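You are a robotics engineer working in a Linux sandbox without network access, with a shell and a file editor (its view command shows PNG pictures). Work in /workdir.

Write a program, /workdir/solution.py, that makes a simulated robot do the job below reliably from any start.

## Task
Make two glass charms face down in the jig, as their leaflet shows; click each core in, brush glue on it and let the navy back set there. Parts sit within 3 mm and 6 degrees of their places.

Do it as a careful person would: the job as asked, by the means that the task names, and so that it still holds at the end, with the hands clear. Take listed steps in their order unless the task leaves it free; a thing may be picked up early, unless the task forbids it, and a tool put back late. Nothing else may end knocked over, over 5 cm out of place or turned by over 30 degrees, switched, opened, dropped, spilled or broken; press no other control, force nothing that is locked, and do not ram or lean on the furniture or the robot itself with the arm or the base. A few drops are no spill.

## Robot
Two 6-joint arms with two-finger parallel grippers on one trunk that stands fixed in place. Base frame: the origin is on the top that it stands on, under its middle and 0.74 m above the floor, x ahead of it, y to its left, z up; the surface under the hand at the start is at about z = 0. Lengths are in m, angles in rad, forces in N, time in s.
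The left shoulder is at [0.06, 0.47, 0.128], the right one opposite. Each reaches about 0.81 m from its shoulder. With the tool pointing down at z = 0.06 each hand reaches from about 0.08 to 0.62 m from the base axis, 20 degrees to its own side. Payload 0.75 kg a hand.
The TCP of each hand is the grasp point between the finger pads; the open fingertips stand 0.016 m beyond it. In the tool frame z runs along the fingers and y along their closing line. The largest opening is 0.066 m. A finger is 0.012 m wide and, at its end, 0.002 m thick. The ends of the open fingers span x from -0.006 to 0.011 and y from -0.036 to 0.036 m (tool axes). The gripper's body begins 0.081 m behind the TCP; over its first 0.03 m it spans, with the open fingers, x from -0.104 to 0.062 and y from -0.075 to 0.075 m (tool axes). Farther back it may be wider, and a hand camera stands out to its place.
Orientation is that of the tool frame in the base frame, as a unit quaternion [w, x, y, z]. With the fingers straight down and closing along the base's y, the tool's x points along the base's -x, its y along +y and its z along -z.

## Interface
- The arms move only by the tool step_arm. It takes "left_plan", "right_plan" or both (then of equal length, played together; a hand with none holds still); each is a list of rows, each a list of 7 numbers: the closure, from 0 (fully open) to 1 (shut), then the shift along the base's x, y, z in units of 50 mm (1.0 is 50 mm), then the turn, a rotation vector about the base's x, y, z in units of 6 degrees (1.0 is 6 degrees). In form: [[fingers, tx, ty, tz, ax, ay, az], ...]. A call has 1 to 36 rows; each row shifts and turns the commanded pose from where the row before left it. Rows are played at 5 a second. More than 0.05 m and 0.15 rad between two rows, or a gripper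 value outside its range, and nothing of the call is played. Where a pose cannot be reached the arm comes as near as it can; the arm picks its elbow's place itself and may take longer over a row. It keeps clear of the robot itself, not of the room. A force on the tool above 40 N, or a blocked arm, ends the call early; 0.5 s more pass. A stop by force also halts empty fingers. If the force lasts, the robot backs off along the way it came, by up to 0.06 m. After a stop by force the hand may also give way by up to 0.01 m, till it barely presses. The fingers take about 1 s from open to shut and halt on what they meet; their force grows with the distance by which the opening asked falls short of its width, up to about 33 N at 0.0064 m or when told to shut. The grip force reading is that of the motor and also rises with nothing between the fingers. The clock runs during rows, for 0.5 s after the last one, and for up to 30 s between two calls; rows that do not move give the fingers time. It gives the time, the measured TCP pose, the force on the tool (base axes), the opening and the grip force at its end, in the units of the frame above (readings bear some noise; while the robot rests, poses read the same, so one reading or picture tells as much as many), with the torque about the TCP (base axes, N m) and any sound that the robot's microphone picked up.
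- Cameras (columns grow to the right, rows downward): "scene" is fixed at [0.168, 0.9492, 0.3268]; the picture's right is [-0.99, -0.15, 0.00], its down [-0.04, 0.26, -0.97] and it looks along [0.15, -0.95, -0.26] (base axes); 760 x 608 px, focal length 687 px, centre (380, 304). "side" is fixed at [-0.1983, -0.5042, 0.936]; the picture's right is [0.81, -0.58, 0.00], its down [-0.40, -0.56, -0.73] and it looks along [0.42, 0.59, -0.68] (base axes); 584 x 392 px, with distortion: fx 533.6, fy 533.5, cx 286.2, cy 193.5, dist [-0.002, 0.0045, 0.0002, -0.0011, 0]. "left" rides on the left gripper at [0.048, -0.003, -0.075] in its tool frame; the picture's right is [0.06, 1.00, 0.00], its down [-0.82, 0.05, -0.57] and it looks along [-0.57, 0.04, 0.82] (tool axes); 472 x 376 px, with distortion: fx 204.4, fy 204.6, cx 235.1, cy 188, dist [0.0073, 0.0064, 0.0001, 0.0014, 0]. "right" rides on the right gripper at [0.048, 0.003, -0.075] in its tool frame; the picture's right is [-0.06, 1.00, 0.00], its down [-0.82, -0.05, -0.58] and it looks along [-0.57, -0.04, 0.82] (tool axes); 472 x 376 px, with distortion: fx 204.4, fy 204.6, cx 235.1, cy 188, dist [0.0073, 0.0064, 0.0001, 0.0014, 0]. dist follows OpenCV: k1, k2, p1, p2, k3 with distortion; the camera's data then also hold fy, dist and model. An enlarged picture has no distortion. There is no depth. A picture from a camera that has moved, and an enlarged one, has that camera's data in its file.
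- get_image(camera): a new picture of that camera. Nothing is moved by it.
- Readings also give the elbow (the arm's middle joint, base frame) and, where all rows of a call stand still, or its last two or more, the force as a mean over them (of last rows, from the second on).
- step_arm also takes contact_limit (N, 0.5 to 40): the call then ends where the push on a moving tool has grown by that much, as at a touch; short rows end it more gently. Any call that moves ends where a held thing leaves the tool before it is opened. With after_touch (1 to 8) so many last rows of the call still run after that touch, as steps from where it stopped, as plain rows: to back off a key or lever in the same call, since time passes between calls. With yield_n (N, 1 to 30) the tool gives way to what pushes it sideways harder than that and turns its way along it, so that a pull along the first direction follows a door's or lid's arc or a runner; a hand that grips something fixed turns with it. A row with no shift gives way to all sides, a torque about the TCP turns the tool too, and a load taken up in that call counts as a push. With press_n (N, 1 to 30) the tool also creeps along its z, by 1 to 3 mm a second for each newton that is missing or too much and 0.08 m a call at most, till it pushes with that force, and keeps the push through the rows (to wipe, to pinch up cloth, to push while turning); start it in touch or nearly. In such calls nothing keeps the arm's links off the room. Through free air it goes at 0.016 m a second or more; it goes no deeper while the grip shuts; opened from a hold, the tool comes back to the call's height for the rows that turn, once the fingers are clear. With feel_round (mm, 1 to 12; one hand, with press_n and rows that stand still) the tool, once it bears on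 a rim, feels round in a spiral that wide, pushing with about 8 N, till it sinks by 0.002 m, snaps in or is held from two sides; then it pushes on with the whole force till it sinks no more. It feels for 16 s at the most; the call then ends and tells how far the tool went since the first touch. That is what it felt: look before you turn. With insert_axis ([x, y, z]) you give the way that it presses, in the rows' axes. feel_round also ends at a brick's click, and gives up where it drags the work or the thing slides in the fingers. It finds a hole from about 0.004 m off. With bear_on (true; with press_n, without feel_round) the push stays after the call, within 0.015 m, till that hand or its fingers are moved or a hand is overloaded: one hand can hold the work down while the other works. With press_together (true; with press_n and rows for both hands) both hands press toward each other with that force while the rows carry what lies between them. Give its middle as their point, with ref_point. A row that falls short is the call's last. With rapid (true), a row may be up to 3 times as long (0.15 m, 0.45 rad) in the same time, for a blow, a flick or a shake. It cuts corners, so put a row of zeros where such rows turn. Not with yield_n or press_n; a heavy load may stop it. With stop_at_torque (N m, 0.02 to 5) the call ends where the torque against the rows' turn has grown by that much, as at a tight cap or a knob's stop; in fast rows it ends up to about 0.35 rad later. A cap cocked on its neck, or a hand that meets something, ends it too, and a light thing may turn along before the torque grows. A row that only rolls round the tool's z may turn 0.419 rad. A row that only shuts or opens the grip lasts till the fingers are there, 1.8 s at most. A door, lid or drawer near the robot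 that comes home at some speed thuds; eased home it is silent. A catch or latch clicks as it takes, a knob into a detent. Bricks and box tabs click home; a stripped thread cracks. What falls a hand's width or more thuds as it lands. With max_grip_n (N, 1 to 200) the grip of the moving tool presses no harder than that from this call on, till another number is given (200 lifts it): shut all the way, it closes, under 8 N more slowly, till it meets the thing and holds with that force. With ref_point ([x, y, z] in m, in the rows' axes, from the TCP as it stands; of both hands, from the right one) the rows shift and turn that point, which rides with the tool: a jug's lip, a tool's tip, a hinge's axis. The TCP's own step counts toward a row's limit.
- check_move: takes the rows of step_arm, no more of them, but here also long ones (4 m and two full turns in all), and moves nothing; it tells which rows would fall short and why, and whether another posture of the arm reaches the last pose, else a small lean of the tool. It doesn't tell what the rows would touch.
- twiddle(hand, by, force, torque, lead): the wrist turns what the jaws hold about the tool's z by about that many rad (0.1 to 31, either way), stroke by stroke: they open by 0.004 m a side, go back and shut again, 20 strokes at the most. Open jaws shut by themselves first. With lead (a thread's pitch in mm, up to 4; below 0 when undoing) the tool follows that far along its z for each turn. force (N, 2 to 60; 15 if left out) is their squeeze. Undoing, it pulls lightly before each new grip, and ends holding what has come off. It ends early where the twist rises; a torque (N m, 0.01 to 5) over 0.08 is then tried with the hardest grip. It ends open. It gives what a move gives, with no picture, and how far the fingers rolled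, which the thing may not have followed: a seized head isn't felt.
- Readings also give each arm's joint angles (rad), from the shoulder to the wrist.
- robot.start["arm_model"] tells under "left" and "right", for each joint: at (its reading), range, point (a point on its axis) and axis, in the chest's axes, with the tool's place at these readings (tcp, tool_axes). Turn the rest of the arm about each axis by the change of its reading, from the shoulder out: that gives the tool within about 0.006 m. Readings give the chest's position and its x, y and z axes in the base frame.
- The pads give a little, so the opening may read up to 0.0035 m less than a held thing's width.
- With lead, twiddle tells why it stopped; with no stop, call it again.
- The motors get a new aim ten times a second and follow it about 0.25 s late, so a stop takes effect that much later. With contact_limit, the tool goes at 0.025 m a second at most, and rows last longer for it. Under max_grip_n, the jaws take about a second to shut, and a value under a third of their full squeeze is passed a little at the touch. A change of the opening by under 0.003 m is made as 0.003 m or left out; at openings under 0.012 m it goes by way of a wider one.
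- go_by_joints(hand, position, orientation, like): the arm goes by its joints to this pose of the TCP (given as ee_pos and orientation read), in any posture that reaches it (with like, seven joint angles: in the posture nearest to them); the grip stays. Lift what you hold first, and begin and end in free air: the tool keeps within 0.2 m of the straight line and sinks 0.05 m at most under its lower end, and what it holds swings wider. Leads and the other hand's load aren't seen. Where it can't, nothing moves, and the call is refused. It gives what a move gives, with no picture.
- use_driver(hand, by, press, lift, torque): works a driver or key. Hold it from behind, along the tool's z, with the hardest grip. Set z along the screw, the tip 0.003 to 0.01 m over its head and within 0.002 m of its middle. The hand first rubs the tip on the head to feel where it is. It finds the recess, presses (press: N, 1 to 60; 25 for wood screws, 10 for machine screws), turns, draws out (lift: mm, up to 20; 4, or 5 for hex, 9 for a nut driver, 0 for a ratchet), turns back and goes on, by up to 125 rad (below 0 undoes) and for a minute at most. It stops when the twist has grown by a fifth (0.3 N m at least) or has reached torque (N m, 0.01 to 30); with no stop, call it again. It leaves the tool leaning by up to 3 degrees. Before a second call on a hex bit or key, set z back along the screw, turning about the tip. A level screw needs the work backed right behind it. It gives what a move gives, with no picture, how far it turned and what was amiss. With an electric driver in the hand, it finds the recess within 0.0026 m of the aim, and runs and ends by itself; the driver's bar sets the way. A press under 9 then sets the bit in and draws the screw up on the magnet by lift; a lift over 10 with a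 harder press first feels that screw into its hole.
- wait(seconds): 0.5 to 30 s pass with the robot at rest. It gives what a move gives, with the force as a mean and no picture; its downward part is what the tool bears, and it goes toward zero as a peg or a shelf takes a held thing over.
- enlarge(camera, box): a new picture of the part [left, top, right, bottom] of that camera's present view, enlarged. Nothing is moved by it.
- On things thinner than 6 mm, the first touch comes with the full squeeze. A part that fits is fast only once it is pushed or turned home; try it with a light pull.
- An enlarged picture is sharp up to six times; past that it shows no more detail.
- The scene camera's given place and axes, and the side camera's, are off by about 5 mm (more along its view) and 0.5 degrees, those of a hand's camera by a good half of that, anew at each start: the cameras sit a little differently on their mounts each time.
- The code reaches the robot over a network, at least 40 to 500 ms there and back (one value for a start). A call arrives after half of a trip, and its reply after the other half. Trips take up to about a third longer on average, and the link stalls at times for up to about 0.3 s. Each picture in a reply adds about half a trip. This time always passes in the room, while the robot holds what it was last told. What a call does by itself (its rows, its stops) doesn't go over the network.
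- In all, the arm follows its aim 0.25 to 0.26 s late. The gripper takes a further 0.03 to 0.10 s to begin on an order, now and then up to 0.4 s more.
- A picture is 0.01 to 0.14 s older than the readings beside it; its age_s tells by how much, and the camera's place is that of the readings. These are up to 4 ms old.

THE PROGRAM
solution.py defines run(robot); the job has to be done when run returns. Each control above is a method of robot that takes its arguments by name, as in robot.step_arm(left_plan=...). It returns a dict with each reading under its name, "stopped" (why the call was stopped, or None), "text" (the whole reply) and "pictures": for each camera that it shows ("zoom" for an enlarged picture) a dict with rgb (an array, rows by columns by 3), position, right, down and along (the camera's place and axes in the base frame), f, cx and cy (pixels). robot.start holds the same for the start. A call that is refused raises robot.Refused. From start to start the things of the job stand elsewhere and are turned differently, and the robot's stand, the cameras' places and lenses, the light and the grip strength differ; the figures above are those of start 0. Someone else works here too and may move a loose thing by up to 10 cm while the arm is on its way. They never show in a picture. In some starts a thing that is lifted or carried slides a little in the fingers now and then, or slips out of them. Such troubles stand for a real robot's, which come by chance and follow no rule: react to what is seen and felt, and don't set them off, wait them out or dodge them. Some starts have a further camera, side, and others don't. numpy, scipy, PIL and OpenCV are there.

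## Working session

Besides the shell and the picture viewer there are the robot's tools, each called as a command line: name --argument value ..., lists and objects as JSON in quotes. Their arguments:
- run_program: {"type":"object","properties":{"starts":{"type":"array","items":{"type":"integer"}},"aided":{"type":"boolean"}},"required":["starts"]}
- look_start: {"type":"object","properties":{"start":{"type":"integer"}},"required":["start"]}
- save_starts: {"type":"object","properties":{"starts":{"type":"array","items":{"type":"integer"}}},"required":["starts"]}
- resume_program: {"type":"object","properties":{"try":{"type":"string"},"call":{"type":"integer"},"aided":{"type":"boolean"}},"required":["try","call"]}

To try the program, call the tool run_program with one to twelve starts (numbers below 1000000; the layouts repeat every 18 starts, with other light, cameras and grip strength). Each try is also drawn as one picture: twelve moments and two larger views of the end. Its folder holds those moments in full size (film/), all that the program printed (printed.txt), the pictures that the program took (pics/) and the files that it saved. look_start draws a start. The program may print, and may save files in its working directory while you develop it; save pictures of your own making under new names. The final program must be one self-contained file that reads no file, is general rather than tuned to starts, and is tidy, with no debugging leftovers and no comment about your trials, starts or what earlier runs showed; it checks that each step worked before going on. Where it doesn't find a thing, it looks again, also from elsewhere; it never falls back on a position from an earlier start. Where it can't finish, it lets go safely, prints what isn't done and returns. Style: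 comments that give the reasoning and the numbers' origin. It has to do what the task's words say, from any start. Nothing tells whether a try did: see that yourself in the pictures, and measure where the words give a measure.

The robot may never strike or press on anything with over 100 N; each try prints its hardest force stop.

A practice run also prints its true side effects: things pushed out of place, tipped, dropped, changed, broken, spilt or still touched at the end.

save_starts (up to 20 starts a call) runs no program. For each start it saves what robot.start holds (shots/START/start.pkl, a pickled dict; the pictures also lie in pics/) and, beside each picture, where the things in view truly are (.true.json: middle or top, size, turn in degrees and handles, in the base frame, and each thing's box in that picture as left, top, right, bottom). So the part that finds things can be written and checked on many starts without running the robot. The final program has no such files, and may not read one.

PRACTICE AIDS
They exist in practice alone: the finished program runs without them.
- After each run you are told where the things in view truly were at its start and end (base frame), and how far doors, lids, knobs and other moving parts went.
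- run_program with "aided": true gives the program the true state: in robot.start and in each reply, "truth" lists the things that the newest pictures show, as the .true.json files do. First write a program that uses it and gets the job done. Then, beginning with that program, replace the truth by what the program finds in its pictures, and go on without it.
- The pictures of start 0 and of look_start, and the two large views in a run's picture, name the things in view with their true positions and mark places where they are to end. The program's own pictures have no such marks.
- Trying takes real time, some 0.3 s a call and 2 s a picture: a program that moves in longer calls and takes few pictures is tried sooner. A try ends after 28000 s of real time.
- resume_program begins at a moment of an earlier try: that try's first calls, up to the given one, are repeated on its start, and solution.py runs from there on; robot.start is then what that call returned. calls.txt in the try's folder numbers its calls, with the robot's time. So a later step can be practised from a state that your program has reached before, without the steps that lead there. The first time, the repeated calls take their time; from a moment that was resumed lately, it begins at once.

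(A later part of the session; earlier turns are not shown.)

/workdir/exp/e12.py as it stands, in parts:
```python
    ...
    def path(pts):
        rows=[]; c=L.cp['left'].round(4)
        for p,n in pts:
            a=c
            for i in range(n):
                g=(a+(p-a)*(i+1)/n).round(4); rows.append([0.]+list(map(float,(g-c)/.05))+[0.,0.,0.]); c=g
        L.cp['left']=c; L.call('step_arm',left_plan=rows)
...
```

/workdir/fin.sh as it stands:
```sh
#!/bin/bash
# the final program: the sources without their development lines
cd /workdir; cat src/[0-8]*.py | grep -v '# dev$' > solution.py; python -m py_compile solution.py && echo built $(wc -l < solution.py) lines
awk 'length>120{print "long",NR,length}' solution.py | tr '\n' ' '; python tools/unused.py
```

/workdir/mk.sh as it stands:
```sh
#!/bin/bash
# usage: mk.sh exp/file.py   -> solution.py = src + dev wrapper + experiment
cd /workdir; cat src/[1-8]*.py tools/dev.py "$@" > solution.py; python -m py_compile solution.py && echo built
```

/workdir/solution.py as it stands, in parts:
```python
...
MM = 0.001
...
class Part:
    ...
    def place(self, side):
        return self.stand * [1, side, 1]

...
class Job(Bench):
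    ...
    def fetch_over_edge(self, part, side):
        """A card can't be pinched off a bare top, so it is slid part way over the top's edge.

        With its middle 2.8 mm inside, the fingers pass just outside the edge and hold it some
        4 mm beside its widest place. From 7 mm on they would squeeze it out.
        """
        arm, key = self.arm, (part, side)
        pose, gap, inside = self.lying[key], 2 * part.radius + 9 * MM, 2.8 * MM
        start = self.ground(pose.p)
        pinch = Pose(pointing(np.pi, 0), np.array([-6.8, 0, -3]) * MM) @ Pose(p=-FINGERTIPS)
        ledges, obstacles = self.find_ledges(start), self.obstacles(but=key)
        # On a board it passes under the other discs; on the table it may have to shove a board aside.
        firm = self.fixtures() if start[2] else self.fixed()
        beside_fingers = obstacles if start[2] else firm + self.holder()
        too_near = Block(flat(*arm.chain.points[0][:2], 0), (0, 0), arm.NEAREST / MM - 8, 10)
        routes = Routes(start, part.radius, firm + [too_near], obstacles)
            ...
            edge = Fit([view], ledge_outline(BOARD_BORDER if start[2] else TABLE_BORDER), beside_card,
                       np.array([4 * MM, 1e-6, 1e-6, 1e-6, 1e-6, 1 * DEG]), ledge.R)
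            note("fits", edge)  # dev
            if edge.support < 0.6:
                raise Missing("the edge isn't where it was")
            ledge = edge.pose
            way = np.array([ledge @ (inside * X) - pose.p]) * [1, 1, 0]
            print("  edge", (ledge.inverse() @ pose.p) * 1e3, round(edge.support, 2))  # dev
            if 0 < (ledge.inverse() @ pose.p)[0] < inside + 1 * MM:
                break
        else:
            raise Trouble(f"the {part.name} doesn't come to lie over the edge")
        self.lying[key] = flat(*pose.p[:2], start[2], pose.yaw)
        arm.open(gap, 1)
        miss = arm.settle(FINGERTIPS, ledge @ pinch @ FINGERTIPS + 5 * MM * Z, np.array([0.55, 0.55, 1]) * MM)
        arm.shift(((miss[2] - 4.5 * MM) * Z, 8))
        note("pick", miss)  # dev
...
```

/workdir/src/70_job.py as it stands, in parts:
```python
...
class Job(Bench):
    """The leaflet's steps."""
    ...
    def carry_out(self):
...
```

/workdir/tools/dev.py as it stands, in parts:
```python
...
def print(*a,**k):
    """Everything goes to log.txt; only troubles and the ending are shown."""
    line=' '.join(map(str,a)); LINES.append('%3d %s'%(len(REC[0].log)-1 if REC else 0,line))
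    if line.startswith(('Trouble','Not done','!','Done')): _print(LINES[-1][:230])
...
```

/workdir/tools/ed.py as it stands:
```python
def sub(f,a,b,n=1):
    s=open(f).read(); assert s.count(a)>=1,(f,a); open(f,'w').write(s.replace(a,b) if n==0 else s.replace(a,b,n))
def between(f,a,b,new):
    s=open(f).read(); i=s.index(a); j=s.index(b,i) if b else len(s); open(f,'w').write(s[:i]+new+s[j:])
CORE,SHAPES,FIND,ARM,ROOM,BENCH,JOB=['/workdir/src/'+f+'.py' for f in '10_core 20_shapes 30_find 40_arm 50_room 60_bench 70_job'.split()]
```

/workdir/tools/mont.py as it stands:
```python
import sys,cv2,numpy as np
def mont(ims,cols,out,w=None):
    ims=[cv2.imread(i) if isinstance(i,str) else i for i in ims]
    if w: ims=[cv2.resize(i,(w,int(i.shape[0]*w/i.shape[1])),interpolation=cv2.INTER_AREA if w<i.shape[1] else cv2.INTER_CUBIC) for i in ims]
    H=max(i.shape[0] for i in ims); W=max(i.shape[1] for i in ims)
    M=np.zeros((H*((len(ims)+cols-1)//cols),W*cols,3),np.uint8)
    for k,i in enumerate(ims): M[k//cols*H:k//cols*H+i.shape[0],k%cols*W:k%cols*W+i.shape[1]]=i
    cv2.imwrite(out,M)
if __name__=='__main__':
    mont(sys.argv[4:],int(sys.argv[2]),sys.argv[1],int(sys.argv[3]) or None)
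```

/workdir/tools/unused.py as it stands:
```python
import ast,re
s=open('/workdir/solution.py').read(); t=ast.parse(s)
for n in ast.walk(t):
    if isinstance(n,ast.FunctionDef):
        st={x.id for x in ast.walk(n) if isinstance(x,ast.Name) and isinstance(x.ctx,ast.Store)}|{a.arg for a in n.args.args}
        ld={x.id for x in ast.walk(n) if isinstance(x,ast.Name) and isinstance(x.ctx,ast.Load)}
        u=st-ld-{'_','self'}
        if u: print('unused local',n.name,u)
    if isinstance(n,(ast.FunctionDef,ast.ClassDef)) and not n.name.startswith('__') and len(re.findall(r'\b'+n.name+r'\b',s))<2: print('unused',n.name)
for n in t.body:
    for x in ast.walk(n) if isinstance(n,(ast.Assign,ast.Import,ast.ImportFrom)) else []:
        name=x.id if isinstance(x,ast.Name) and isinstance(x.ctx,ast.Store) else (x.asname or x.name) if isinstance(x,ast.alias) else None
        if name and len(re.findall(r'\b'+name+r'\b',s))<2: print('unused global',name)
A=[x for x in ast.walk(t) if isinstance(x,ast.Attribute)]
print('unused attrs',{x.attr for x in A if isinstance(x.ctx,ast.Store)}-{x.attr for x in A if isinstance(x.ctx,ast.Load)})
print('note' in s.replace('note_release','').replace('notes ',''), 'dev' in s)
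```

View /workdir/view/a.png

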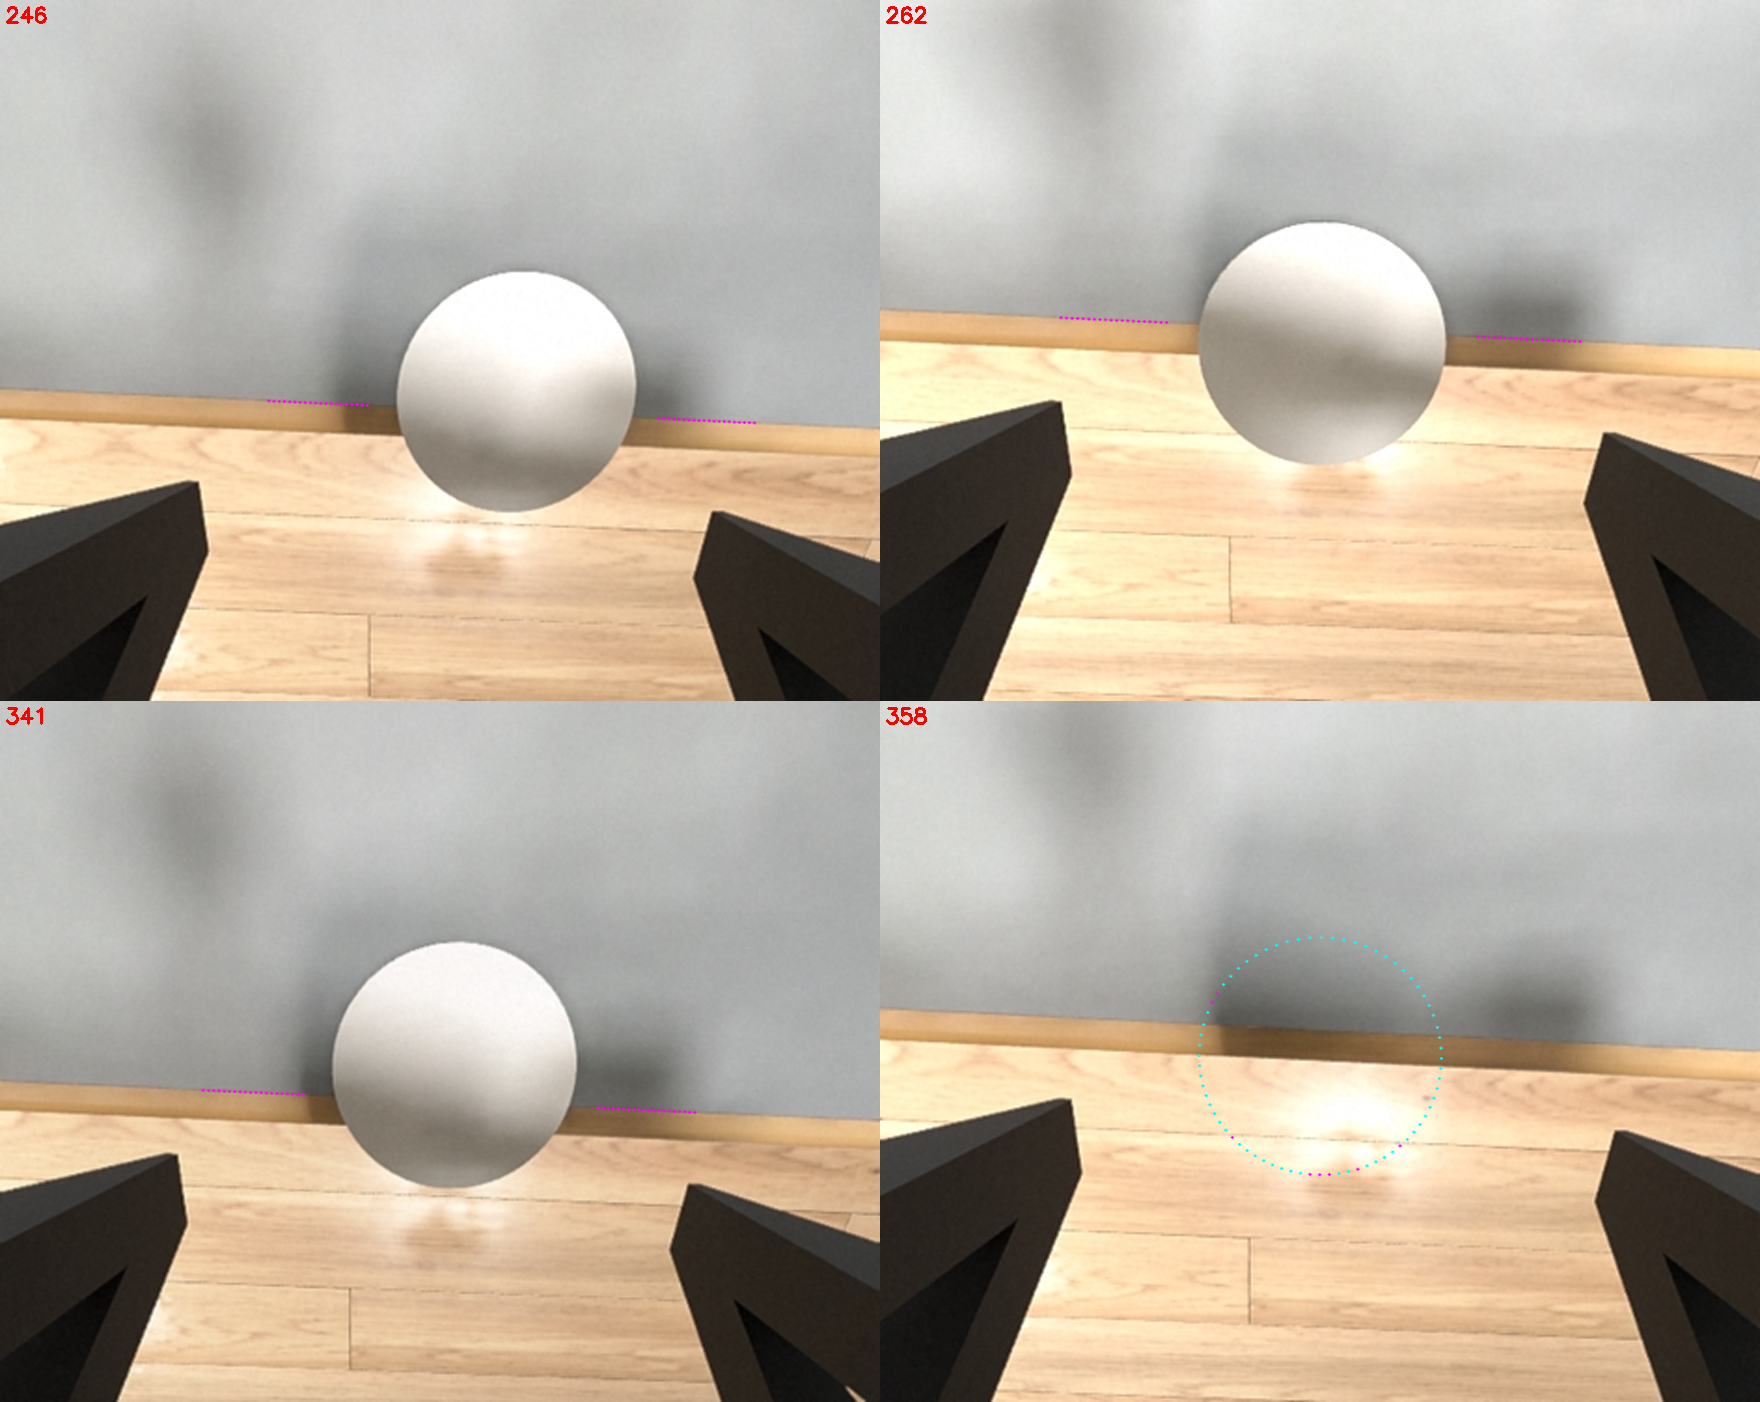

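```bash
cd /workdir && python - <<'EOF'
import sys; sys.path.insert(0,'tools')
from ed import *
sub(JOB,'''        With its middle 2.8 mm inside, the fingers pass just outside the edge and hold it some
        4 mm beside its widest place. From 7 mm on they would squeeze it out.
''','''        With its middle 3.6 mm inside, the fingers pass just outside the edge and hold it some
        5 mm beside its widest place. From 7 mm on they would squeeze it out, and under 2 mm
        inside it tips off the table's rounded edge.
''')
sub(JOB,'2 * part.radius + 9 * MM, 2.8 * MM','2 * part.radius + 9 * MM, 3.6 * MM')
sub(JOB,'< inside + 1 * MM:','< inside + 0.8 * MM:')
EOF
./fin.sh; cp solution.py solution_091.py.bak
```

```text
built 2298 lines
unused local board_outline {'eye'}
unused local rim_outline {'eye'}
unused local outline {'eye'}
unused attrs set()
False False
```

run_program --starts '[73,74,75,76,77,78,79,80,81,82,83,90]'

```text
start 73: the program ran to its end; ended at 1075 s after 373 calls; force stops 0; side effects: none; picture: runs/091_start73/film.png
truly, at the start (base frame, m): brass bezel middle [0.409, 0.14, 0.004], turned -16.0 degrees; glass cabochon middle [0.272, 0.449, 0.018], turned -118.0 degrees; picture disc middle [0.31, 0.35, 0.019], turned -118.0 degrees; navy card back middle [0.374, 0.316, 0.019], turned -118.0 degrees; brass bezel middle [0.167, -0.104, 0.004], turned -29.0 degrees; glass cabochon middle [0.283, -0.077, 0.018], turned -89.0 degrees; picture disc middle [0.361, -0.005, 0.019], turned -89.0 degrees; navy card back middle [0.433, -0.004, 0.019], turned -89.0 degrees; inked core middle [0.343, 0.411, 0.02], turned -118.0 degrees; inked core middle [0.363, -0.075, 0.02], turned -89.0 degrees; album page middle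 [0.375, -0.463, 0.017], turned -90.0 degrees; album page middle [0.375, -0.551, 0.017], turned -90.0 degrees; album front cover middle [0.375, -0.375, 0.018], turned -90.0 degrees; album leaflet middle [0.559, -0.375, 0.133], turned -90.0 degrees; page board middle [0.375, -0.375, 0.008], turned -90.0 degrees; nut board middle [0.245, -0.525, 0.004], turned -90.0 degrees
truly, at the end (base frame, m): brass bezel middle [0.295, 0.201, 0.024], turned -90.0 degrees; glass cabochon middle [0.285, 0.2, 0.02], turned -90.0 degrees; picture disc middle [0.285, 0.201, 0.024], turned -90.0 degrees; navy card back middle [0.285, 0.2, 0.028], turned -90.0 degrees; brass bezel middle [0.294, 0.12, 0.024], turned -90.0 degrees; glass cabochon middle [0.285, 0.12, 0.02], turned -91.0 degrees; picture disc middle [0.285, 0.12, 0.024], turned -91.0 degrees; navy card back middle [0.285, 0.12, 0.028], turned -88.0 degrees; inked core middle [0.285, 0.201, 0.026], turned -90.0 degrees; inked core middle [0.285, 0.12, 0.026], turned -90.0 degrees; album page middle [0.375, -0.463, 0.017], turned -90.0 degrees; album page middle [0.375, -0.551, 0.017], turned -90.0 degrees; album front cover middle [0.375, -0.375, 0.018], turned -90.0 degrees; album leaflet middle [0.559, -0.375, 0.133], turned -90.0 degrees; page board middle [0.375, -0.375, 0.008], turned -90.0 degrees; nut board middle [0.245, -0.525, 0.004], turned -90.0 degrees
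Done: both charms are made.

start 74: the program ran to its end; ended at 1176 s after 376 calls; force stops 0; side effects: none; picture: runs/091_start74/film.png
truly, at the start (base frame, m): brass bezel middle [0.177, 0.315, 0.006], turned 99.0 degrees; glass cabochon middle [0.215, 0.418, 0.018], turned -83.0 degrees; picture disc middle [0.304, 0.359, 0.019], turned -83.0 degrees; navy card back middle [0.375, 0.368, 0.019], turned -83.0 degrees; brass bezel middle [0.2, 0.001, 0.004], turned 162.0 degrees; glass cabochon middle [0.304, -0.028, 0.018], turned -93.0 degrees; picture disc middle [0.387, 0.038, 0.019], turned -93.0 degrees; navy card back middle [0.459, 0.035, 0.019], turned -93.0 degrees; inked core middle [0.295, 0.428, 0.02], turned -83.0 degrees; inked core middle [0.384, -0.032, 0.02], turned -93.0 degrees; album page middle [0.425, -0.501, 0.017], turned -90.0 degrees; album page middle [0.425, -0.413, 0.017], turned -90.0 degrees; nut board middle [0.295, -0.475, 0.004], turned -90.0 degrees; album front cover middle [0.425, -0.325, 0.018], turned -90.0 degrees; page board middle [0.425, -0.325, 0.008], turned -90.0 degrees; album back cover middle [0.285, -0.325, 0.012], turned -90.0 degrees
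truly, at the end (base frame, m): brass bezel middle [0.345, 0.251, 0.024], turned -88.0 degrees; glass cabochon middle [0.335, 0.251, 0.02], turned -87.0 degrees; picture disc middle [0.335, 0.251, 0.024], turned -90.0 degrees; navy card back middle [0.335, 0.251, 0.028], turned -89.0 degrees; brass bezel middle [0.344, 0.17, 0.024], turned -89.0 degrees; glass cabochon middle [0.334, 0.17, 0.02], turned -89.0 degrees; picture disc middle [0.334, 0.17, 0.024], turned -90.0 degrees; navy card back middle [0.334, 0.171, 0.028], turned -90.0 degrees; inked core middle [0.335, 0.251, 0.026], turned -90.0 degrees; inked core middle [0.334, 0.17, 0.026], turned -89.0 degrees; album page middle [0.425, -0.501, 0.017], turned -90.0 degrees; album page middle [0.425, -0.413, 0.017], turned -90.0 degrees; nut board middle [0.295, -0.475, 0.004], turned -90.0 degrees; album front cover middle [0.425, -0.325, 0.018], turned -90.0 degrees; left layer board middle [0.294, 0.393, 0.009], turned -83.0 degrees; page board middle [0.425, -0.325, 0.008], turned -90.0 degrees
Done: both charms are made.

start 75: the program ran to its end; ended at 277 s after 131 calls; force stops 0; side effects: none; picture: runs/091_start75/film.png
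truly, at the start (base frame, m): brass bezel middle [0.108, 0.164, 0.004], turned -178.0 degrees; glass cabochon middle [0.207, 0.392, 0.018], turned -69.0 degrees; picture disc middle [0.307, 0.355, 0.019], turned -69.0 degrees; navy card back middle [0.374, 0.381, 0.019], turned -69.0 degrees; brass bezel middle [0.411, 0.147, 0.004], turned -1.0 degrees; glass cabochon middle [0.235, -0.088, 0.018], turned -74.0 degrees; picture disc middle [0.293, 0.002, 0.019], turned -74.0 degrees; navy card back middle [0.362, 0.021, 0.019], turned -74.0 degrees; inked core middle [0.281, 0.421, 0.02], turned -69.0 degrees; inked core middle [0.312, -0.066, 0.02], turned -74.0 degrees; album page middle [0.375, -0.463, 0.017], turned -90.0 degrees; album page middle [0.375, -0.551, 0.017], turned -90.0 degrees; album front cover middle [0.375, -0.375, 0.018], turned -90.0 degrees; album leaflet middle [0.559, -0.375, 0.133], turned -90.0 degrees; page board middle [0.375, -0.375, 0.008], turned -90.0 degrees; nut board middle [0.245, -0.525, 0.004], turned -90.0 degrees
truly, at the end (base frame, m): brass bezel middle [0.294, 0.201, 0.024], turned -89.0 degrees; glass cabochon middle [0.23, 0.365, 0.012], turned -65.0 degrees; picture disc middle [0.306, 0.355, 0.019], turned -69.0 degrees; navy card back middle [0.374, 0.381, 0.019], turned -69.0 degrees; brass bezel middle [0.295, 0.12, 0.024], turned -89.0 degrees; glass cabochon middle [0.235, -0.088, 0.018], turned -74.0 degrees; picture disc middle [0.293, 0.002, 0.019], turned -74.0 degrees; navy card back middle [0.362, 0.021, 0.019], turned -74.0 degrees; inked core middle [0.281, 0.421, 0.02], turned -69.0 degrees; inked core middle [0.312, -0.066, 0.02], turned -74.0 degrees; album page middle [0.375, -0.463, 0.017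], turned -90.0 degrees; left layer board middle [0.289, 0.386, 0.009], turned -69.0 degrees; album page middle [0.375, -0.551, 0.017], turned -90.0 degrees; album front cover middle [0.375, -0.375, 0.018], turned -90.0 degrees; album leaflet middle [0.559, -0.375, 0.133], turned -90.0 degrees; page board middle [0.375, -0.375, 0.008], turned -90.0 degrees
Trouble: the held thing has left the fingers.
Not done, because the left glass can't be taken where it lies: laying the left glass, laying the right glass, laying the left picture, laying the right picture, laying the left core, clicking the left core in, laying the right core, clicking the right core in, gluing the left core, gluing the right core, putting the brush back, laying the left back, laying the right back, letting the glue set.

start 76: the program ran to its end; ended at 1322 s after 462 calls; force stops 0; side effects: none; picture: runs/091_start76/film.png
truly, at the start (base frame, m): brass bezel middle [0.219, 0.258, 0.006], turned 138.0 degrees; glass cabochon middle [0.237, 0.388, 0.018], turned -72.0 degrees; picture disc middle [0.335, 0.345, 0.019], turned -72.0 degrees; navy card back middle [0.403, 0.367, 0.019], turned -72.0 degrees; brass bezel middle [0.441, 0.119, 0.004], turned -45.0 degrees; glass cabochon middle [0.311, -0.063, 0.018], turned -89.0 degrees; picture disc middle [0.39, 0.009, 0.019], turned -89.0 degrees; navy card back middle [0.462, 0.01, 0.019], turned -89.0 degrees; inked core middle [0.314, 0.412, 0.02], turned -72.0 degrees; inked core middle [0.391, -0.061, 0.02], turned -89.0 degrees; album page middle [0.425, -0.463, 0.017], turned -90.0 degrees; album page middle [0.425, -0.551, 0.017], turned -90.0 degrees; album front cover middle [0.425, -0.375, 0.018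], turned -90.0 degrees; page board middle [0.425, -0.375, 0.008], turned -90.0 degrees; nut board middle [0.295, -0.525, 0.004], turned -90.0 degrees; album back cover middle [0.285, -0.375, 0.012], turned -90.0 degrees
truly, at the end (base frame, m): brass bezel middle [0.345, 0.2, 0.024], turned -88.0 degrees; glass cabochon middle [0.335, 0.2, 0.02], turned -90.0 degrees; picture disc middle [0.335, 0.2, 0.024], turned -90.0 degrees; navy card back middle [0.335, 0.199, 0.028], turned -90.0 degrees; brass bezel middle [0.345, 0.12, 0.024], turned -90.0 degrees; glass cabochon middle [0.335, 0.12, 0.02], turned -89.0 degrees; picture disc middle [0.335, 0.12, 0.024], turned -90.0 degrees; navy card back middle [0.336, 0.121, 0.028], turned -90.0 degrees; inked core middle [0.335, 0.2, 0.026], turned -90.0 degrees; inked core middle [0.335, 0.12, 0.026], turned -90.0 degrees; album page middle [0.425, -0.463, 0.017], turned -90.0 degrees; album page middle [0.425, -0.551, 0.017], turned -90.0 degrees; album front cover middle [0.425, -0.375, 0.018], turned -90.0 degrees; page board middle [0.425, -0.375, 0.008], turned -90.0 degrees; nut board middle [0.295, -0.525, 0.004], turned -90.0 degrees; album back cover middle [0.285, -0.375, 0.012], turned -90.0 degrees
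Trouble: the right bezel lies askew.
Trouble: the held thing has left the fingers.
Trouble: the held thing has left the fingers.
Done: both charms are made.

start 77: the program ran to its end; ended at 1317 s after 458 calls; force stops 0; side effects: none; picture: runs/091_start77/film.png
truly, at the start (base frame, m): brass bezel middle [0.169, 0.304, 0.008], turned 74.0 degrees; glass cabochon middle [0.226, 0.405, 0.018], turned -103.0 degrees; picture disc middle [0.288, 0.319, 0.019], turned -103.0 degrees; navy card back middle [0.358, 0.302, 0.019], turned -103.0 degrees; brass bezel middle [0.387, 0.141, 0.004], turned -44.0 degrees; glass cabochon middle [0.229, -0.065, 0.018], turned -96.0 degrees; picture disc middle [0.316, -0.003, 0.019], turned -96.0 degrees; navy card back middle [0.387, -0.011, 0.019], turned -96.0 degrees; inked core middle [0.304, 0.387, 0.02], turned -103.0 degrees; inked core middle [0.309, -0.073, 0.02], turned -96.0 degrees; album page middle [0.375, -0.463, 0.017], turned -90.0 degrees; album page middle [0.375, -0.551, 0.017], turned -90.0 degrees; album front cover middle [0.375, -0.375, 0.018], turned -90.0 degrees; album leaflet middle [0.559, -0.375, 0.133], turned -90.0 degrees; page board middle [0.375, -0.375, 0.008], turned -90.0 degrees; nut board middle [0.245, -0.525, 0.004], turned -90.0 degrees
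truly, at the end (base frame, m): brass bezel middle [0.295, 0.2, 0.024], turned -89.0 degrees; glass cabochon middle [0.286, 0.2, 0.02], turned -90.0 degrees; picture disc middle [0.285, 0.2, 0.024], turned -89.0 degrees; navy card back middle [0.285, 0.2, 0.028], turned -90.0 degrees; brass bezel middle [0.294, 0.12, 0.024], turned -91.0 degrees; glass cabochon middle [0.285, 0.12, 0.02], turned -89.0 degrees; picture disc middle [0.285, 0.12, 0.024], turned -89.0 degrees; navy card back middle [0.285, 0.12, 0.028], turned -90.0 degrees; inked core middle [0.285, 0.2, 0.026], turned -89.0 degrees; inked core middle [0.284, 0.12, 0.026], turned -89.0 degrees; album page middle [0.375, -0.463, 0.017], turned -90.0 degrees; album page middle [0.375, -0.551, 0.017], turned -90.0 degrees; album front cover middle [0.375, -0.375, 0.018], turned -90.0 degrees; album leaflet middle [0.559, -0.375, 0.133], turned -90.0 degrees; page board middle [0.375, -0.375, 0.008], turned -90.0 degrees; left layer board middle [0.291, 0.354, 0.009], turned -103.0 degrees
Trouble: the left bezel isn't where it was.
Trouble: the held thing has left the fingers.
Trouble: the right bezel isn't down between the pins.
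Trouble: the held thing has left the fingers.
Done: both charms are made.

start 78: the program ran to its end; ended at 1289 s after 475 calls; force stops 0; side effects: none; picture: runs/091_start78/film.png
truly, at the start (base frame, m): brass bezel middle [0.405, 0.185, 0.004], turned -65.0 degrees; glass cabochon middle [0.187, 0.374, 0.018], turned -88.0 degrees; picture disc middle [0.269, 0.307, 0.019], turned -88.0 degrees; navy card back middle [0.341, 0.309, 0.019], turned -88.0 degrees; brass bezel middle [0.379, -0.065, 0.008], turned -175.0 degrees; glass cabochon middle [0.18, -0.086, 0.018], turned -80.0 degrees; picture disc middle [0.247, -0.004, 0.019], turned -80.0 degrees; navy card back middle [0.318, 0.009, 0.019], turned -80.0 degrees; inked core middle [0.267, 0.377, 0.02], turned -88.0 degrees; inked core middle [0.259, -0.073, 0.02], turned -80.0 degrees; album page middle [0.375, -0.463, 0.017], turned -90.0 degrees; album page middle [0.375, -0.551, 0.017], turned -90.0 degrees; album front cover middle [0.375, -0.375, 0.018], turned -90.0 degrees; album leaflet middle [0.559, -0.375, 0.133], turned -90.0 degrees; page board middle [0.375, -0.375, 0.008], turned -90.0 degrees; nut board middle [0.245, -0.525, 0.004], turned -90.0 degrees
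truly, at the end (base frame, m): brass bezel middle [0.294, 0.2, 0.024], turned -90.0 degrees; glass cabochon middle [0.285, 0.2, 0.02], turned -89.0 degrees; picture disc middle [0.285, 0.2, 0.024], turned -89.0 degrees; navy card back middle [0.285, 0.2, 0.028], turned -89.0 degrees; brass bezel middle [0.294, 0.12, 0.024], turned -90.0 degrees; glass cabochon middle [0.285, 0.12, 0.02], turned -90.0 degrees; picture disc middle [0.285, 0.12, 0.024], turned -91.0 degrees; navy card back middle [0.284, 0.12, 0.028], turned -89.0 degrees; inked core middle [0.284, 0.2, 0.026], turned -89.0 degrees; inked core middle [0.285, 0.12, 0.026], turned -90.0 degrees; album page middle [0.375, -0.463, 0.017], turned -90.0 degrees; album page middle [0.375, -0.551, 0.017], turned -90.0 degrees; album front cover middle [0.375, -0.375, 0.018], turned -90.0 degrees; album leaflet middle [0.559, -0.375, 0.133], turned -90.0 degrees; page board middle [0.375, -0.375, 0.008], turned -90.0 degrees; left layer board middle [0.263, 0.342, 0.009], turned -88.0 degrees
Trouble: the held thing has left the fingers.
Trouble: the held thing has left the fingers.
Trouble: the right picture isn't in the bezel.
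Done: both charms are made.

start 79: the program ran to its end; ended at 1280 s after 420 calls; force stops 0; side effects: none; picture: runs/091_start79/film.png
truly, at the start (base frame, m): brass bezel middle [0.403, 0.253, 0.004], turned -39.0 degrees; glass cabochon middle [0.202, 0.436, 0.018], turned -87.0 degrees; picture disc middle [0.285, 0.37, 0.019], turned -87.0 degrees; navy card back middle [0.357, 0.373, 0.019], turned -87.0 degrees; brass bezel middle [0.284, -0.033, 0.012], turned 48.0 degrees; glass cabochon middle [0.194, -0.042, 0.018], turned -109.0 degrees; picture disc middle [0.292, -0.002, 0.019], turned -109.0 degrees; navy card back middle [0.361, -0.026, 0.019], turned -109.0 degrees; inked core middle [0.282, 0.44, 0.02], turned -87.0 degrees; inked core middle [0.27, -0.068, 0.02], turned -109.0 degrees; album page middle [0.375, -0.463, 0.017], turned -90.0 degrees; album page middle [0.375, -0.551, 0.017], turned -90.0 degrees; album front cover middle [0.375, -0.375, 0.018], turned -90.0 degrees; album leaflet middle [0.559, -0.375, 0.133], turned -90.0 degrees; page board middle [0.375, -0.375, 0.008], turned -90.0 degrees; nut board middle [0.245, -0.525, 0.004], turned -90.0 degrees
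truly, at the end (base frame, m): brass bezel middle [0.294, 0.2, 0.024], turned -89.0 degrees; glass cabochon middle [0.285, 0.2, 0.02], turned -92.0 degrees; picture disc middle [0.285, 0.2, 0.024], turned -90.0 degrees; navy card back middle [0.285, 0.2, 0.028], turned -90.0 degrees; brass bezel middle [0.294, 0.121, 0.024], turned -89.0 degrees; glass cabochon middle [0.284, 0.121, 0.02], turned -90.0 degrees; picture disc middle [0.284, 0.121, 0.024], turned -89.0 degrees; navy card back middle [0.284, 0.121, 0.028], turned -90.0 degrees; inked core middle [0.285, 0.2, 0.026], turned -90.0 degrees; inked core middle [0.285, 0.121, 0.026], turned -90.0 degrees; album page middle [0.375, -0.463, 0.017], turned -90.0 degrees; album page middle [0.375, -0.551, 0.017], turned -90.0 degrees; album front cover middle [0.375, -0.375, 0.018], turned -90.0 degrees; album leaflet middle [0.559, -0.375, 0.133], turned -90.0 degrees; page board middle [0.375, -0.375, 0.008], turned -90.0 degrees; nut board middle [0.245, -0.525, 0.004], turned -90.0 degrees
Done: both charms are made.

start 80: the program ran to its end; ended at 1389 s after 491 calls; force stops 2, the hardest at 40 N; side effects: none; picture: runs/091_start80/film.png
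truly, at the start (base frame, m): brass bezel middle [0.463, 0.216, 0.004], turned -27.0 degrees; glass cabochon middle [0.276, 0.457, 0.018], turned -111.0 degrees; picture disc middle [0.326, 0.363, 0.019], turned -111.0 degrees; navy card back middle [0.393, 0.337, 0.019], turned -111.0 degrees; brass bezel middle [0.267, 0.132, 0.004], turned -153.0 degrees; glass cabochon middle [0.228, -0.057, 0.018], turned -95.0 degrees; picture disc middle [0.314, 0.006, 0.019], turned -95.0 degrees; navy card back middle [0.386, 0.0, 0.019], turned -95.0 degrees; inked core middle [0.351, 0.428, 0.02], turned -111.0 degrees; inked core middle [0.308, -0.064, 0.02], turned -95.0 degrees; album page middle [0.425, -0.463, 0.017], turned -90.0 degrees; album page middle [0.425, -0.551, 0.017], turned -90.0 degrees; album front cover middle [0.425, -0.375, 0.018], turned -90.0 degrees; page board middle [0.425, -0.375, 0.008], turned -90.0 degrees; nut board middle [0.295, -0.525, 0.004], turned -90.0 degrees; album back cover middle [0.285, -0.375, 0.012], turned -90.0 degrees
truly, at the end (base frame, m): brass bezel middle [0.344, 0.201, 0.024], turned -89.0 degrees; glass cabochon middle [0.335, 0.2, 0.02], turned -86.0 degrees; picture disc middle [0.335, 0.2, 0.024], turned -92.0 degrees; navy card back middle [0.335, 0.201, 0.028], turned -90.0 degrees; brass bezel middle [0.344, 0.119, 0.024], turned -91.0 degrees; glass cabochon middle [0.335, 0.119, 0.02], turned -90.0 degrees; picture disc middle [0.335, 0.119, 0.024], turned -89.0 degrees; navy card back middle [0.333, 0.12, 0.028], turned -89.0 degrees; inked core middle [0.335, 0.2, 0.026], turned -89.0 degrees; inked core middle [0.335, 0.119, 0.026], turned -90.0 degrees; album page middle [0.425, -0.463, 0.017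], turned -90.0 degrees; album page middle [0.425, -0.551, 0.017], turned -90.0 degrees; album front cover middle [0.425, -0.375, 0.018], turned -90.0 degrees; page board middle [0.425, -0.375, 0.008], turned -90.0 degrees; nut board middle [0.295, -0.525, 0.004], turned -90.0 degrees; album back cover middle [0.285, -0.375, 0.012], turned -90.0 degrees
Trouble: the held thing has left the fingers.
Trouble: the left picture isn't in the bezel.
Trouble: the left bezel lay askew.
Done: both charms are made.

start 81: the program ran to its end; ended at 1158 s after 405 calls; force stops 0; side effects: none; picture: runs/091_start81/film.png
truly, at the start (base frame, m): brass bezel middle [0.415, 0.097, 0.004], turned 91.0 degrees; glass cabochon middle [0.17, 0.351, 0.018], turned -77.0 degrees; picture disc middle [0.264, 0.3, 0.019], turned -77.0 degrees; navy card back middle [0.334, 0.316, 0.019], turned -77.0 degrees; brass bezel middle [0.2, 0.191, 0.004], turned 62.0 degrees; glass cabochon middle [0.235, -0.08, 0.018], turned -83.0 degrees; picture disc middle [0.306, -0.001, 0.019], turned -83.0 degrees; navy card back middle [0.378, 0.008, 0.019], turned -83.0 degrees; inked core middle [0.248, 0.369, 0.02], turned -77.0 degrees; inked core middle [0.315, -0.071, 0.02], turned -83.0 degrees; album page middle [0.375, -0.463, 0.017], turned -90.0 degrees; album page middle [0.375, -0.551, 0.017], turned -90.0 degrees; album front cover middle [0.375, -0.375, 0.018], turned -90.0 degrees; album leaflet middle [0.559, -0.375, 0.133], turned -90.0 degrees; page board middle [0.375, -0.375, 0.008], turned -90.0 degrees; nut board middle [0.245, -0.525, 0.004], turned -90.0 degrees
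truly, at the end (base frame, m): brass bezel middle [0.294, 0.12, 0.024], turned -94.0 degrees; glass cabochon middle [0.285, 0.201, 0.02], turned -91.0 degrees; picture disc middle [0.285, 0.201, 0.024], turned -91.0 degrees; navy card back middle [0.285, 0.2, 0.028], turned -90.0 degrees; brass bezel middle [0.294, 0.201, 0.024], turned -90.0 degrees; picture disc middle [0.284, 0.121, 0.024], turned -91.0 degrees; navy card back middle [0.285, 0.122, 0.028], turned -91.0 degrees; inked core middle [0.285, 0.201, 0.026], turned -90.0 degrees; inked core middle [0.285, 0.121, 0.026], turned -90.0 degrees; album page middle [0.375, -0.463, 0.017], turned -90.0 degrees; album page middle [0.375, -0.551, 0.017], turned -90.0 degrees; album front cover middle [0.375, -0.375, 0.018], turned -90.0 degrees; album leaflet middle [0.559, -0.375, 0.133], turned -90.0 degrees; page board middle [0.375, -0.375, 0.008], turned -90.0 degrees; left layer board middle [0.251, 0.333, 0.009], turned -77.0 degrees; nut board middle [0.245, -0.525, 0.004], turned -90.0 degrees
Trouble: the left bezel lies askew.
Done: both charms are made.

start 82: the program ran to its end; ended at 1033 s after 377 calls; force stops 0; side effects: none; picture: runs/091_start82/film.png
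truly, at the start (base frame, m): brass bezel middle [0.408, 0.092, 0.004], turned -137.0 degrees; glass cabochon middle [0.212, 0.45, 0.018], turned -88.0 degrees; picture disc middle [0.294, 0.383, 0.019], turned -88.0 degrees; navy card back middle [0.366, 0.385, 0.019], turned -88.0 degrees; brass bezel middle [0.144, 0.102, 0.004], turned 92.0 degrees; glass cabochon middle [0.25, -0.08, 0.018], turned -90.0 degrees; picture disc middle [0.33, -0.01, 0.019], turned -90.0 degrees; navy card back middle [0.402, -0.01, 0.019], turned -90.0 degrees; inked core middle [0.292, 0.453, 0.02], turned -88.0 degrees; inked core middle [0.33, -0.08, 0.02], turned -90.0 degrees; brush glue middle [0.395, -0.08, 0.068], turned -90.0 degrees; right layer board middle [0.325, -0.045, 0.022], turned -90.0 degrees; spine strap middle [0.235, -0.199, 0.021], turned -90.0 degrees; album page middle [0.375, -0.199, 0.017], turned -90.0 degrees; trim board middle [0.235, -0.225, 0.008], turned -90.0 degrees; flower medallion middle [0.235, -0.249, 0.02], turned -90.0 degrees
truly, at the end (base frame, m): brass bezel middle [0.294, 0.119, 0.024], turned -90.0 degrees; glass cabochon middle [0.285, 0.2, 0.02], turned -89.0 degrees; picture disc middle [0.285, 0.2, 0.024], turned -90.0 degrees; navy card back middle [0.285, 0.2, 0.028], turned -90.0 degrees; brass bezel middle [0.295, 0.2, 0.024], turned -88.0 degrees; glass cabochon middle [0.285, 0.119, 0.02], turned -90.0 degrees; picture disc middle [0.285, 0.12, 0.024], turned -90.0 degrees; navy card back middle [0.285, 0.12, 0.028], turned -90.0 degrees; inked core middle [0.285, 0.2, 0.026], turned -88.0 degrees; inked core middle [0.285, 0.119, 0.026], turned -90.0 degrees; album front cover middle [0.375, -0.375, 0.018], turned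 -90.0 degrees; album page middle [0.375, -0.463, 0.017], turned -90.0 degrees; page board middle [0.375, -0.375, 0.008], turned -90.0 degrees; album page middle [0.375, -0.287, 0.017], turned -90.0 degrees; album back cover middle [0.235, -0.375, 0.012], turned -90.0 degrees; album leaflet middle [0.559, -0.375, 0.133], turned -90.0 degrees
Done: both charms are made.

start 83: the program ran to its end; ended at 1153 s after 383 calls; force stops 0; side effects: none; picture: runs/091_start83/film.png
truly, at the start (base frame, m): brass bezel middle [0.248, 0.277, 0.004], turned -47.0 degrees; glass cabochon middle [0.247, 0.465, 0.018], turned -100.0 degrees; picture disc middle [0.313, 0.382, 0.019], turned -100.0 degrees; navy card back middle [0.383, 0.369, 0.019], turned -100.0 degrees; brass bezel middle [0.385, 0.131, 0.004], turned 32.0 degrees; glass cabochon middle [0.241, -0.089, 0.018], turned -90.0 degrees; picture disc middle [0.321, -0.02, 0.019], turned -90.0 degrees; navy card back middle [0.393, -0.02, 0.019], turned -90.0 degrees; inked core middle [0.325, 0.451, 0.02], turned -100.0 degrees; inked core middle [0.321, -0.09, 0.02], turned -90.0 degrees; album page middle [0.375, -0.463, 0.017], turned -90.0 degrees; album page middle [0.375, -0.551, 0.017], turned -90.0 degrees; album front cover middle [0.375, -0.375, 0.018], turned -90.0 degrees; album leaflet middle [0.559, -0.375, 0.133], turned -90.0 degrees; page board middle [0.375, -0.375, 0.008], turned -90.0 degrees; album page middle [0.375, -0.287, 0.017], turned -90.0 degrees
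truly, at the end (base frame, m): brass bezel middle [0.294, 0.201, 0.024], turned -87.0 degrees; glass cabochon middle [0.284, 0.201, 0.02], turned -90.0 degrees; picture disc middle [0.285, 0.201, 0.024], turned -90.0 degrees; navy card back middle [0.284, 0.2, 0.028], turned -89.0 degrees; brass bezel middle [0.294, 0.12, 0.024], turned -90.0 degrees; glass cabochon middle [0.284, 0.12, 0.02], turned -89.0 degrees; picture disc middle [0.284, 0.12, 0.024], turned -90.0 degrees; navy card back middle [0.284, 0.12, 0.028], turned -90.0 degrees; inked core middle [0.285, 0.201, 0.026], turned -89.0 degrees; inked core middle [0.284, 0.12, 0.026], turned -90.0 degrees; album page middle [0.375, -0.463, 0.017], turned -90.0 degrees; album page middle [0.375, -0.551, 0.017], turned -90.0 degrees; album front cover middle [0.375, -0.375, 0.018], turned -90.0 degrees; album leaflet middle [0.559, -0.375, 0.133], turned -90.0 degrees; page board middle [0.375, -0.375, 0.008], turned -90.0 degrees; album page middle [0.375, -0.287, 0.017], turned -90.0 degrees
Done: both charms are made.

start 90: the program ran to its end; ended at 1081 s after 382 calls; force stops 0; side effects: none; picture: runs/091_start90/film.png
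truly, at the start (base frame, m): brass bezel middle [0.447, 0.154, 0.004], turned 99.0 degrees; glass cabochon middle [0.224, 0.382, 0.018], turned -82.0 degrees; picture disc middle [0.313, 0.324, 0.019], turned -82.0 degrees; navy card back middle [0.384, 0.333, 0.019], turned -82.0 degrees; brass bezel middle [0.192, 0.097, 0.004], turned 159.0 degrees; glass cabochon middle [0.33, -0.083, 0.018], turned -93.0 degrees; picture disc middle [0.413, -0.017, 0.019], turned -93.0 degrees; navy card back middle [0.485, -0.02, 0.019], turned -93.0 degrees; inked core middle [0.303, 0.393, 0.02], turned -82.0 degrees; inked core middle [0.41, -0.087, 0.02], turned -93.0 degrees; brush glue middle [0.475, -0.09, 0.068], turned -93.0 degrees; right layer board middle [0.407, -0.052, 0.022], turned -93.0 degrees; spine strap middle [0.285, -0.199, 0.021], turned -90.0 degrees; trim board middle [0.285, -0.225, 0.008], turned -90.0 degrees; album page middle [0.425, -0.199, 0.017], turned -90.0 degrees; flower medallion middle [0.285, -0.249, 0.02], turned -90.0 degrees
truly, at the end (base frame, m): brass bezel middle [0.344, 0.2, 0.024], turned -90.0 degrees; glass cabochon middle [0.335, 0.2, 0.02], turned -90.0 degrees; picture disc middle [0.335, 0.2, 0.024], turned -90.0 degrees; navy card back middle [0.334, 0.2, 0.028], turned -90.0 degrees; brass bezel middle [0.345, 0.121, 0.024], turned -89.0 degrees; glass cabochon middle [0.335, 0.121, 0.02], turned -91.0 degrees; picture disc middle [0.335, 0.121, 0.024], turned -90.0 degrees; navy card back middle [0.333, 0.121, 0.028], turned -90.0 degrees; inked core middle [0.335, 0.2, 0.026], turned -90.0 degrees; inked core middle [0.335, 0.121, 0.026], turned -90.0 degrees; left layer board middle [0.303, 0.358, 0.009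], turned -82.0 degrees; album front cover middle [0.425, -0.375, 0.018], turned -90.0 degrees; album back cover middle [0.285, -0.375, 0.012], turned -90.0 degrees; album page middle [0.425, -0.463, 0.017], turned -90.0 degrees; sample charm middle [0.376, 0.403, 0.014], turned -82.0 degrees; page board middle [0.425, -0.375, 0.008], turned -90.0 degrees
Done: both charms are made.
```

```bash
cd /workdir; ls runs/091_start80 runs/091_start75; ls runs/091_start75/pics | tail -8; grep -n -i "force\|stop" runs/091_start80/calls.txt | head; sed -n '115,135p' runs/091_start75/calls.txt | cut -c1-200
```

```text
runs/091_start75:
calls.txt
film
film.png
pics
printed.txt
solution.py

runs/091_start80:
calls.txt
film
film.png
pics
printed.txt
solution.py
151_left.json
151_left.png
154_zoom.json
154_zoom.png
156_zoom.json
156_zoom.png
158_zoom.json
158_zoom.png
115 249.6 s get_image
116 251.8 s step_arm
117 252.1 s get_image
118 253.8 s step_arm
119 254.0 s get_image
120 255.4 s step_arm
121 255.7 s get_image
122 258.3 s step_arm
123 258.6 s get_image
124 264.4 s step_arm
125 264.8 s enlarge
126 267.7 s step_arm
127 268.0 s enlarge
128 270.7 s step_arm
129 270.9 s enlarge
130 272.0 s step_arm
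131 276.6 s step_arm
```

View /workdir/runs/091_start80/film.png

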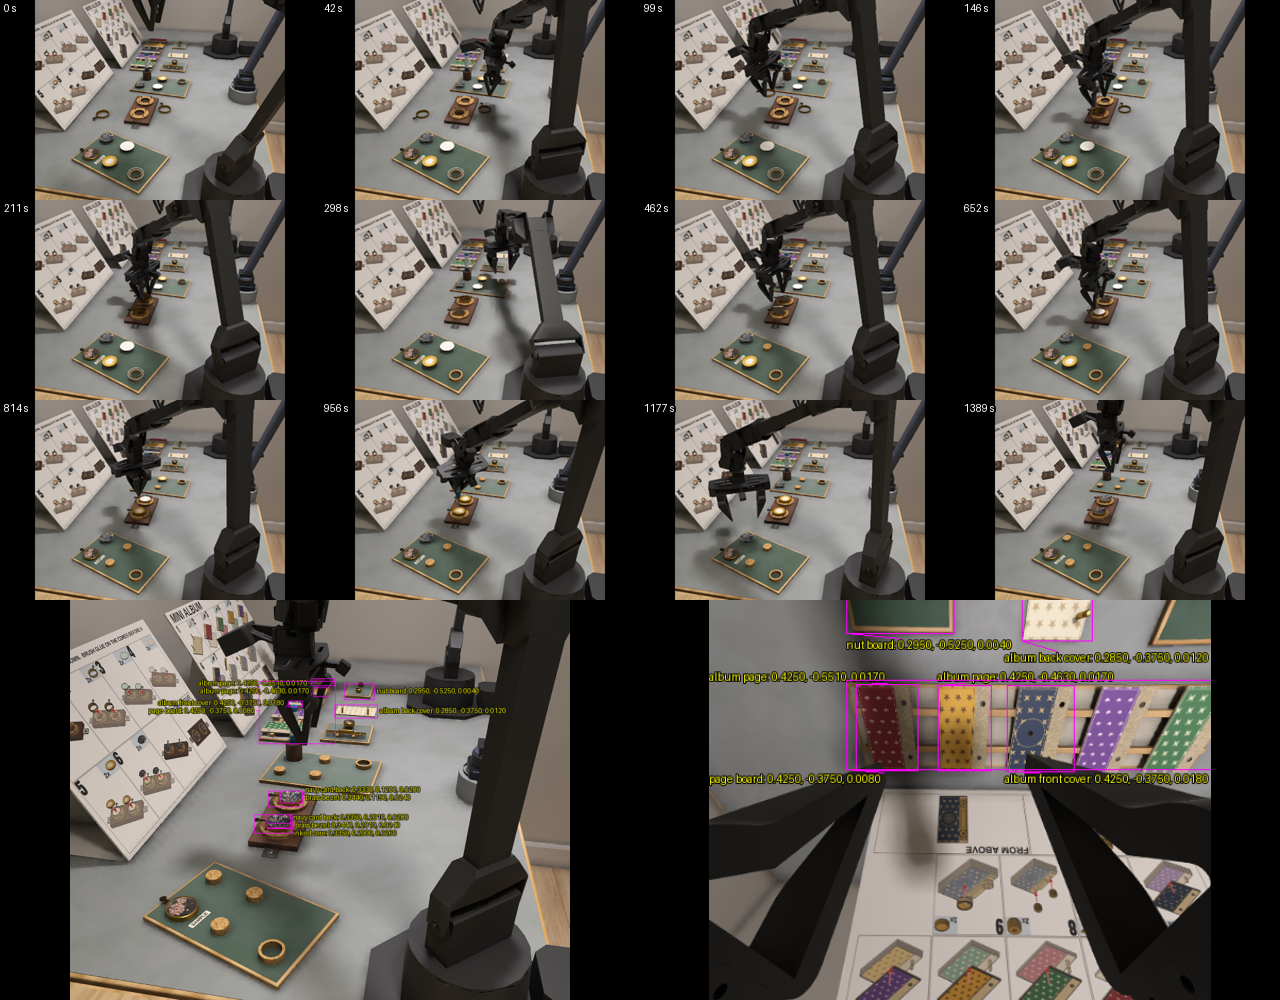

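```bash
cd /workdir && cat > exp/all.py <<'EOF'
def experiment(robot):
    J=Job(robot); J.carry_out(); print('! time',round(J.arm.reply['time']))
    for i,(n,k,r) in enumerate(robot.log):
        if r.get('stopped') and 'left the tool' not in r['stopped']: print('! stop',i,{a:b for a,b in k.items() if a!='left_plan'},r['stopped'][:80],r['left_contact_force'],r.get('heard'))
EOF
./mk.sh exp/all.py; python - <<'EOF'
import sys; sys.path.insert(0,'/workdir/tools')
import cv2
from mont import mont
mont([cv2.resize(cv2.imread(f'/workdir/runs/091_start75/pics/{n}_zoom.png'),(590,470)) for n in (154,156,158)],3,'/workdir/view/a.png')
EOF
```

```text
built
```

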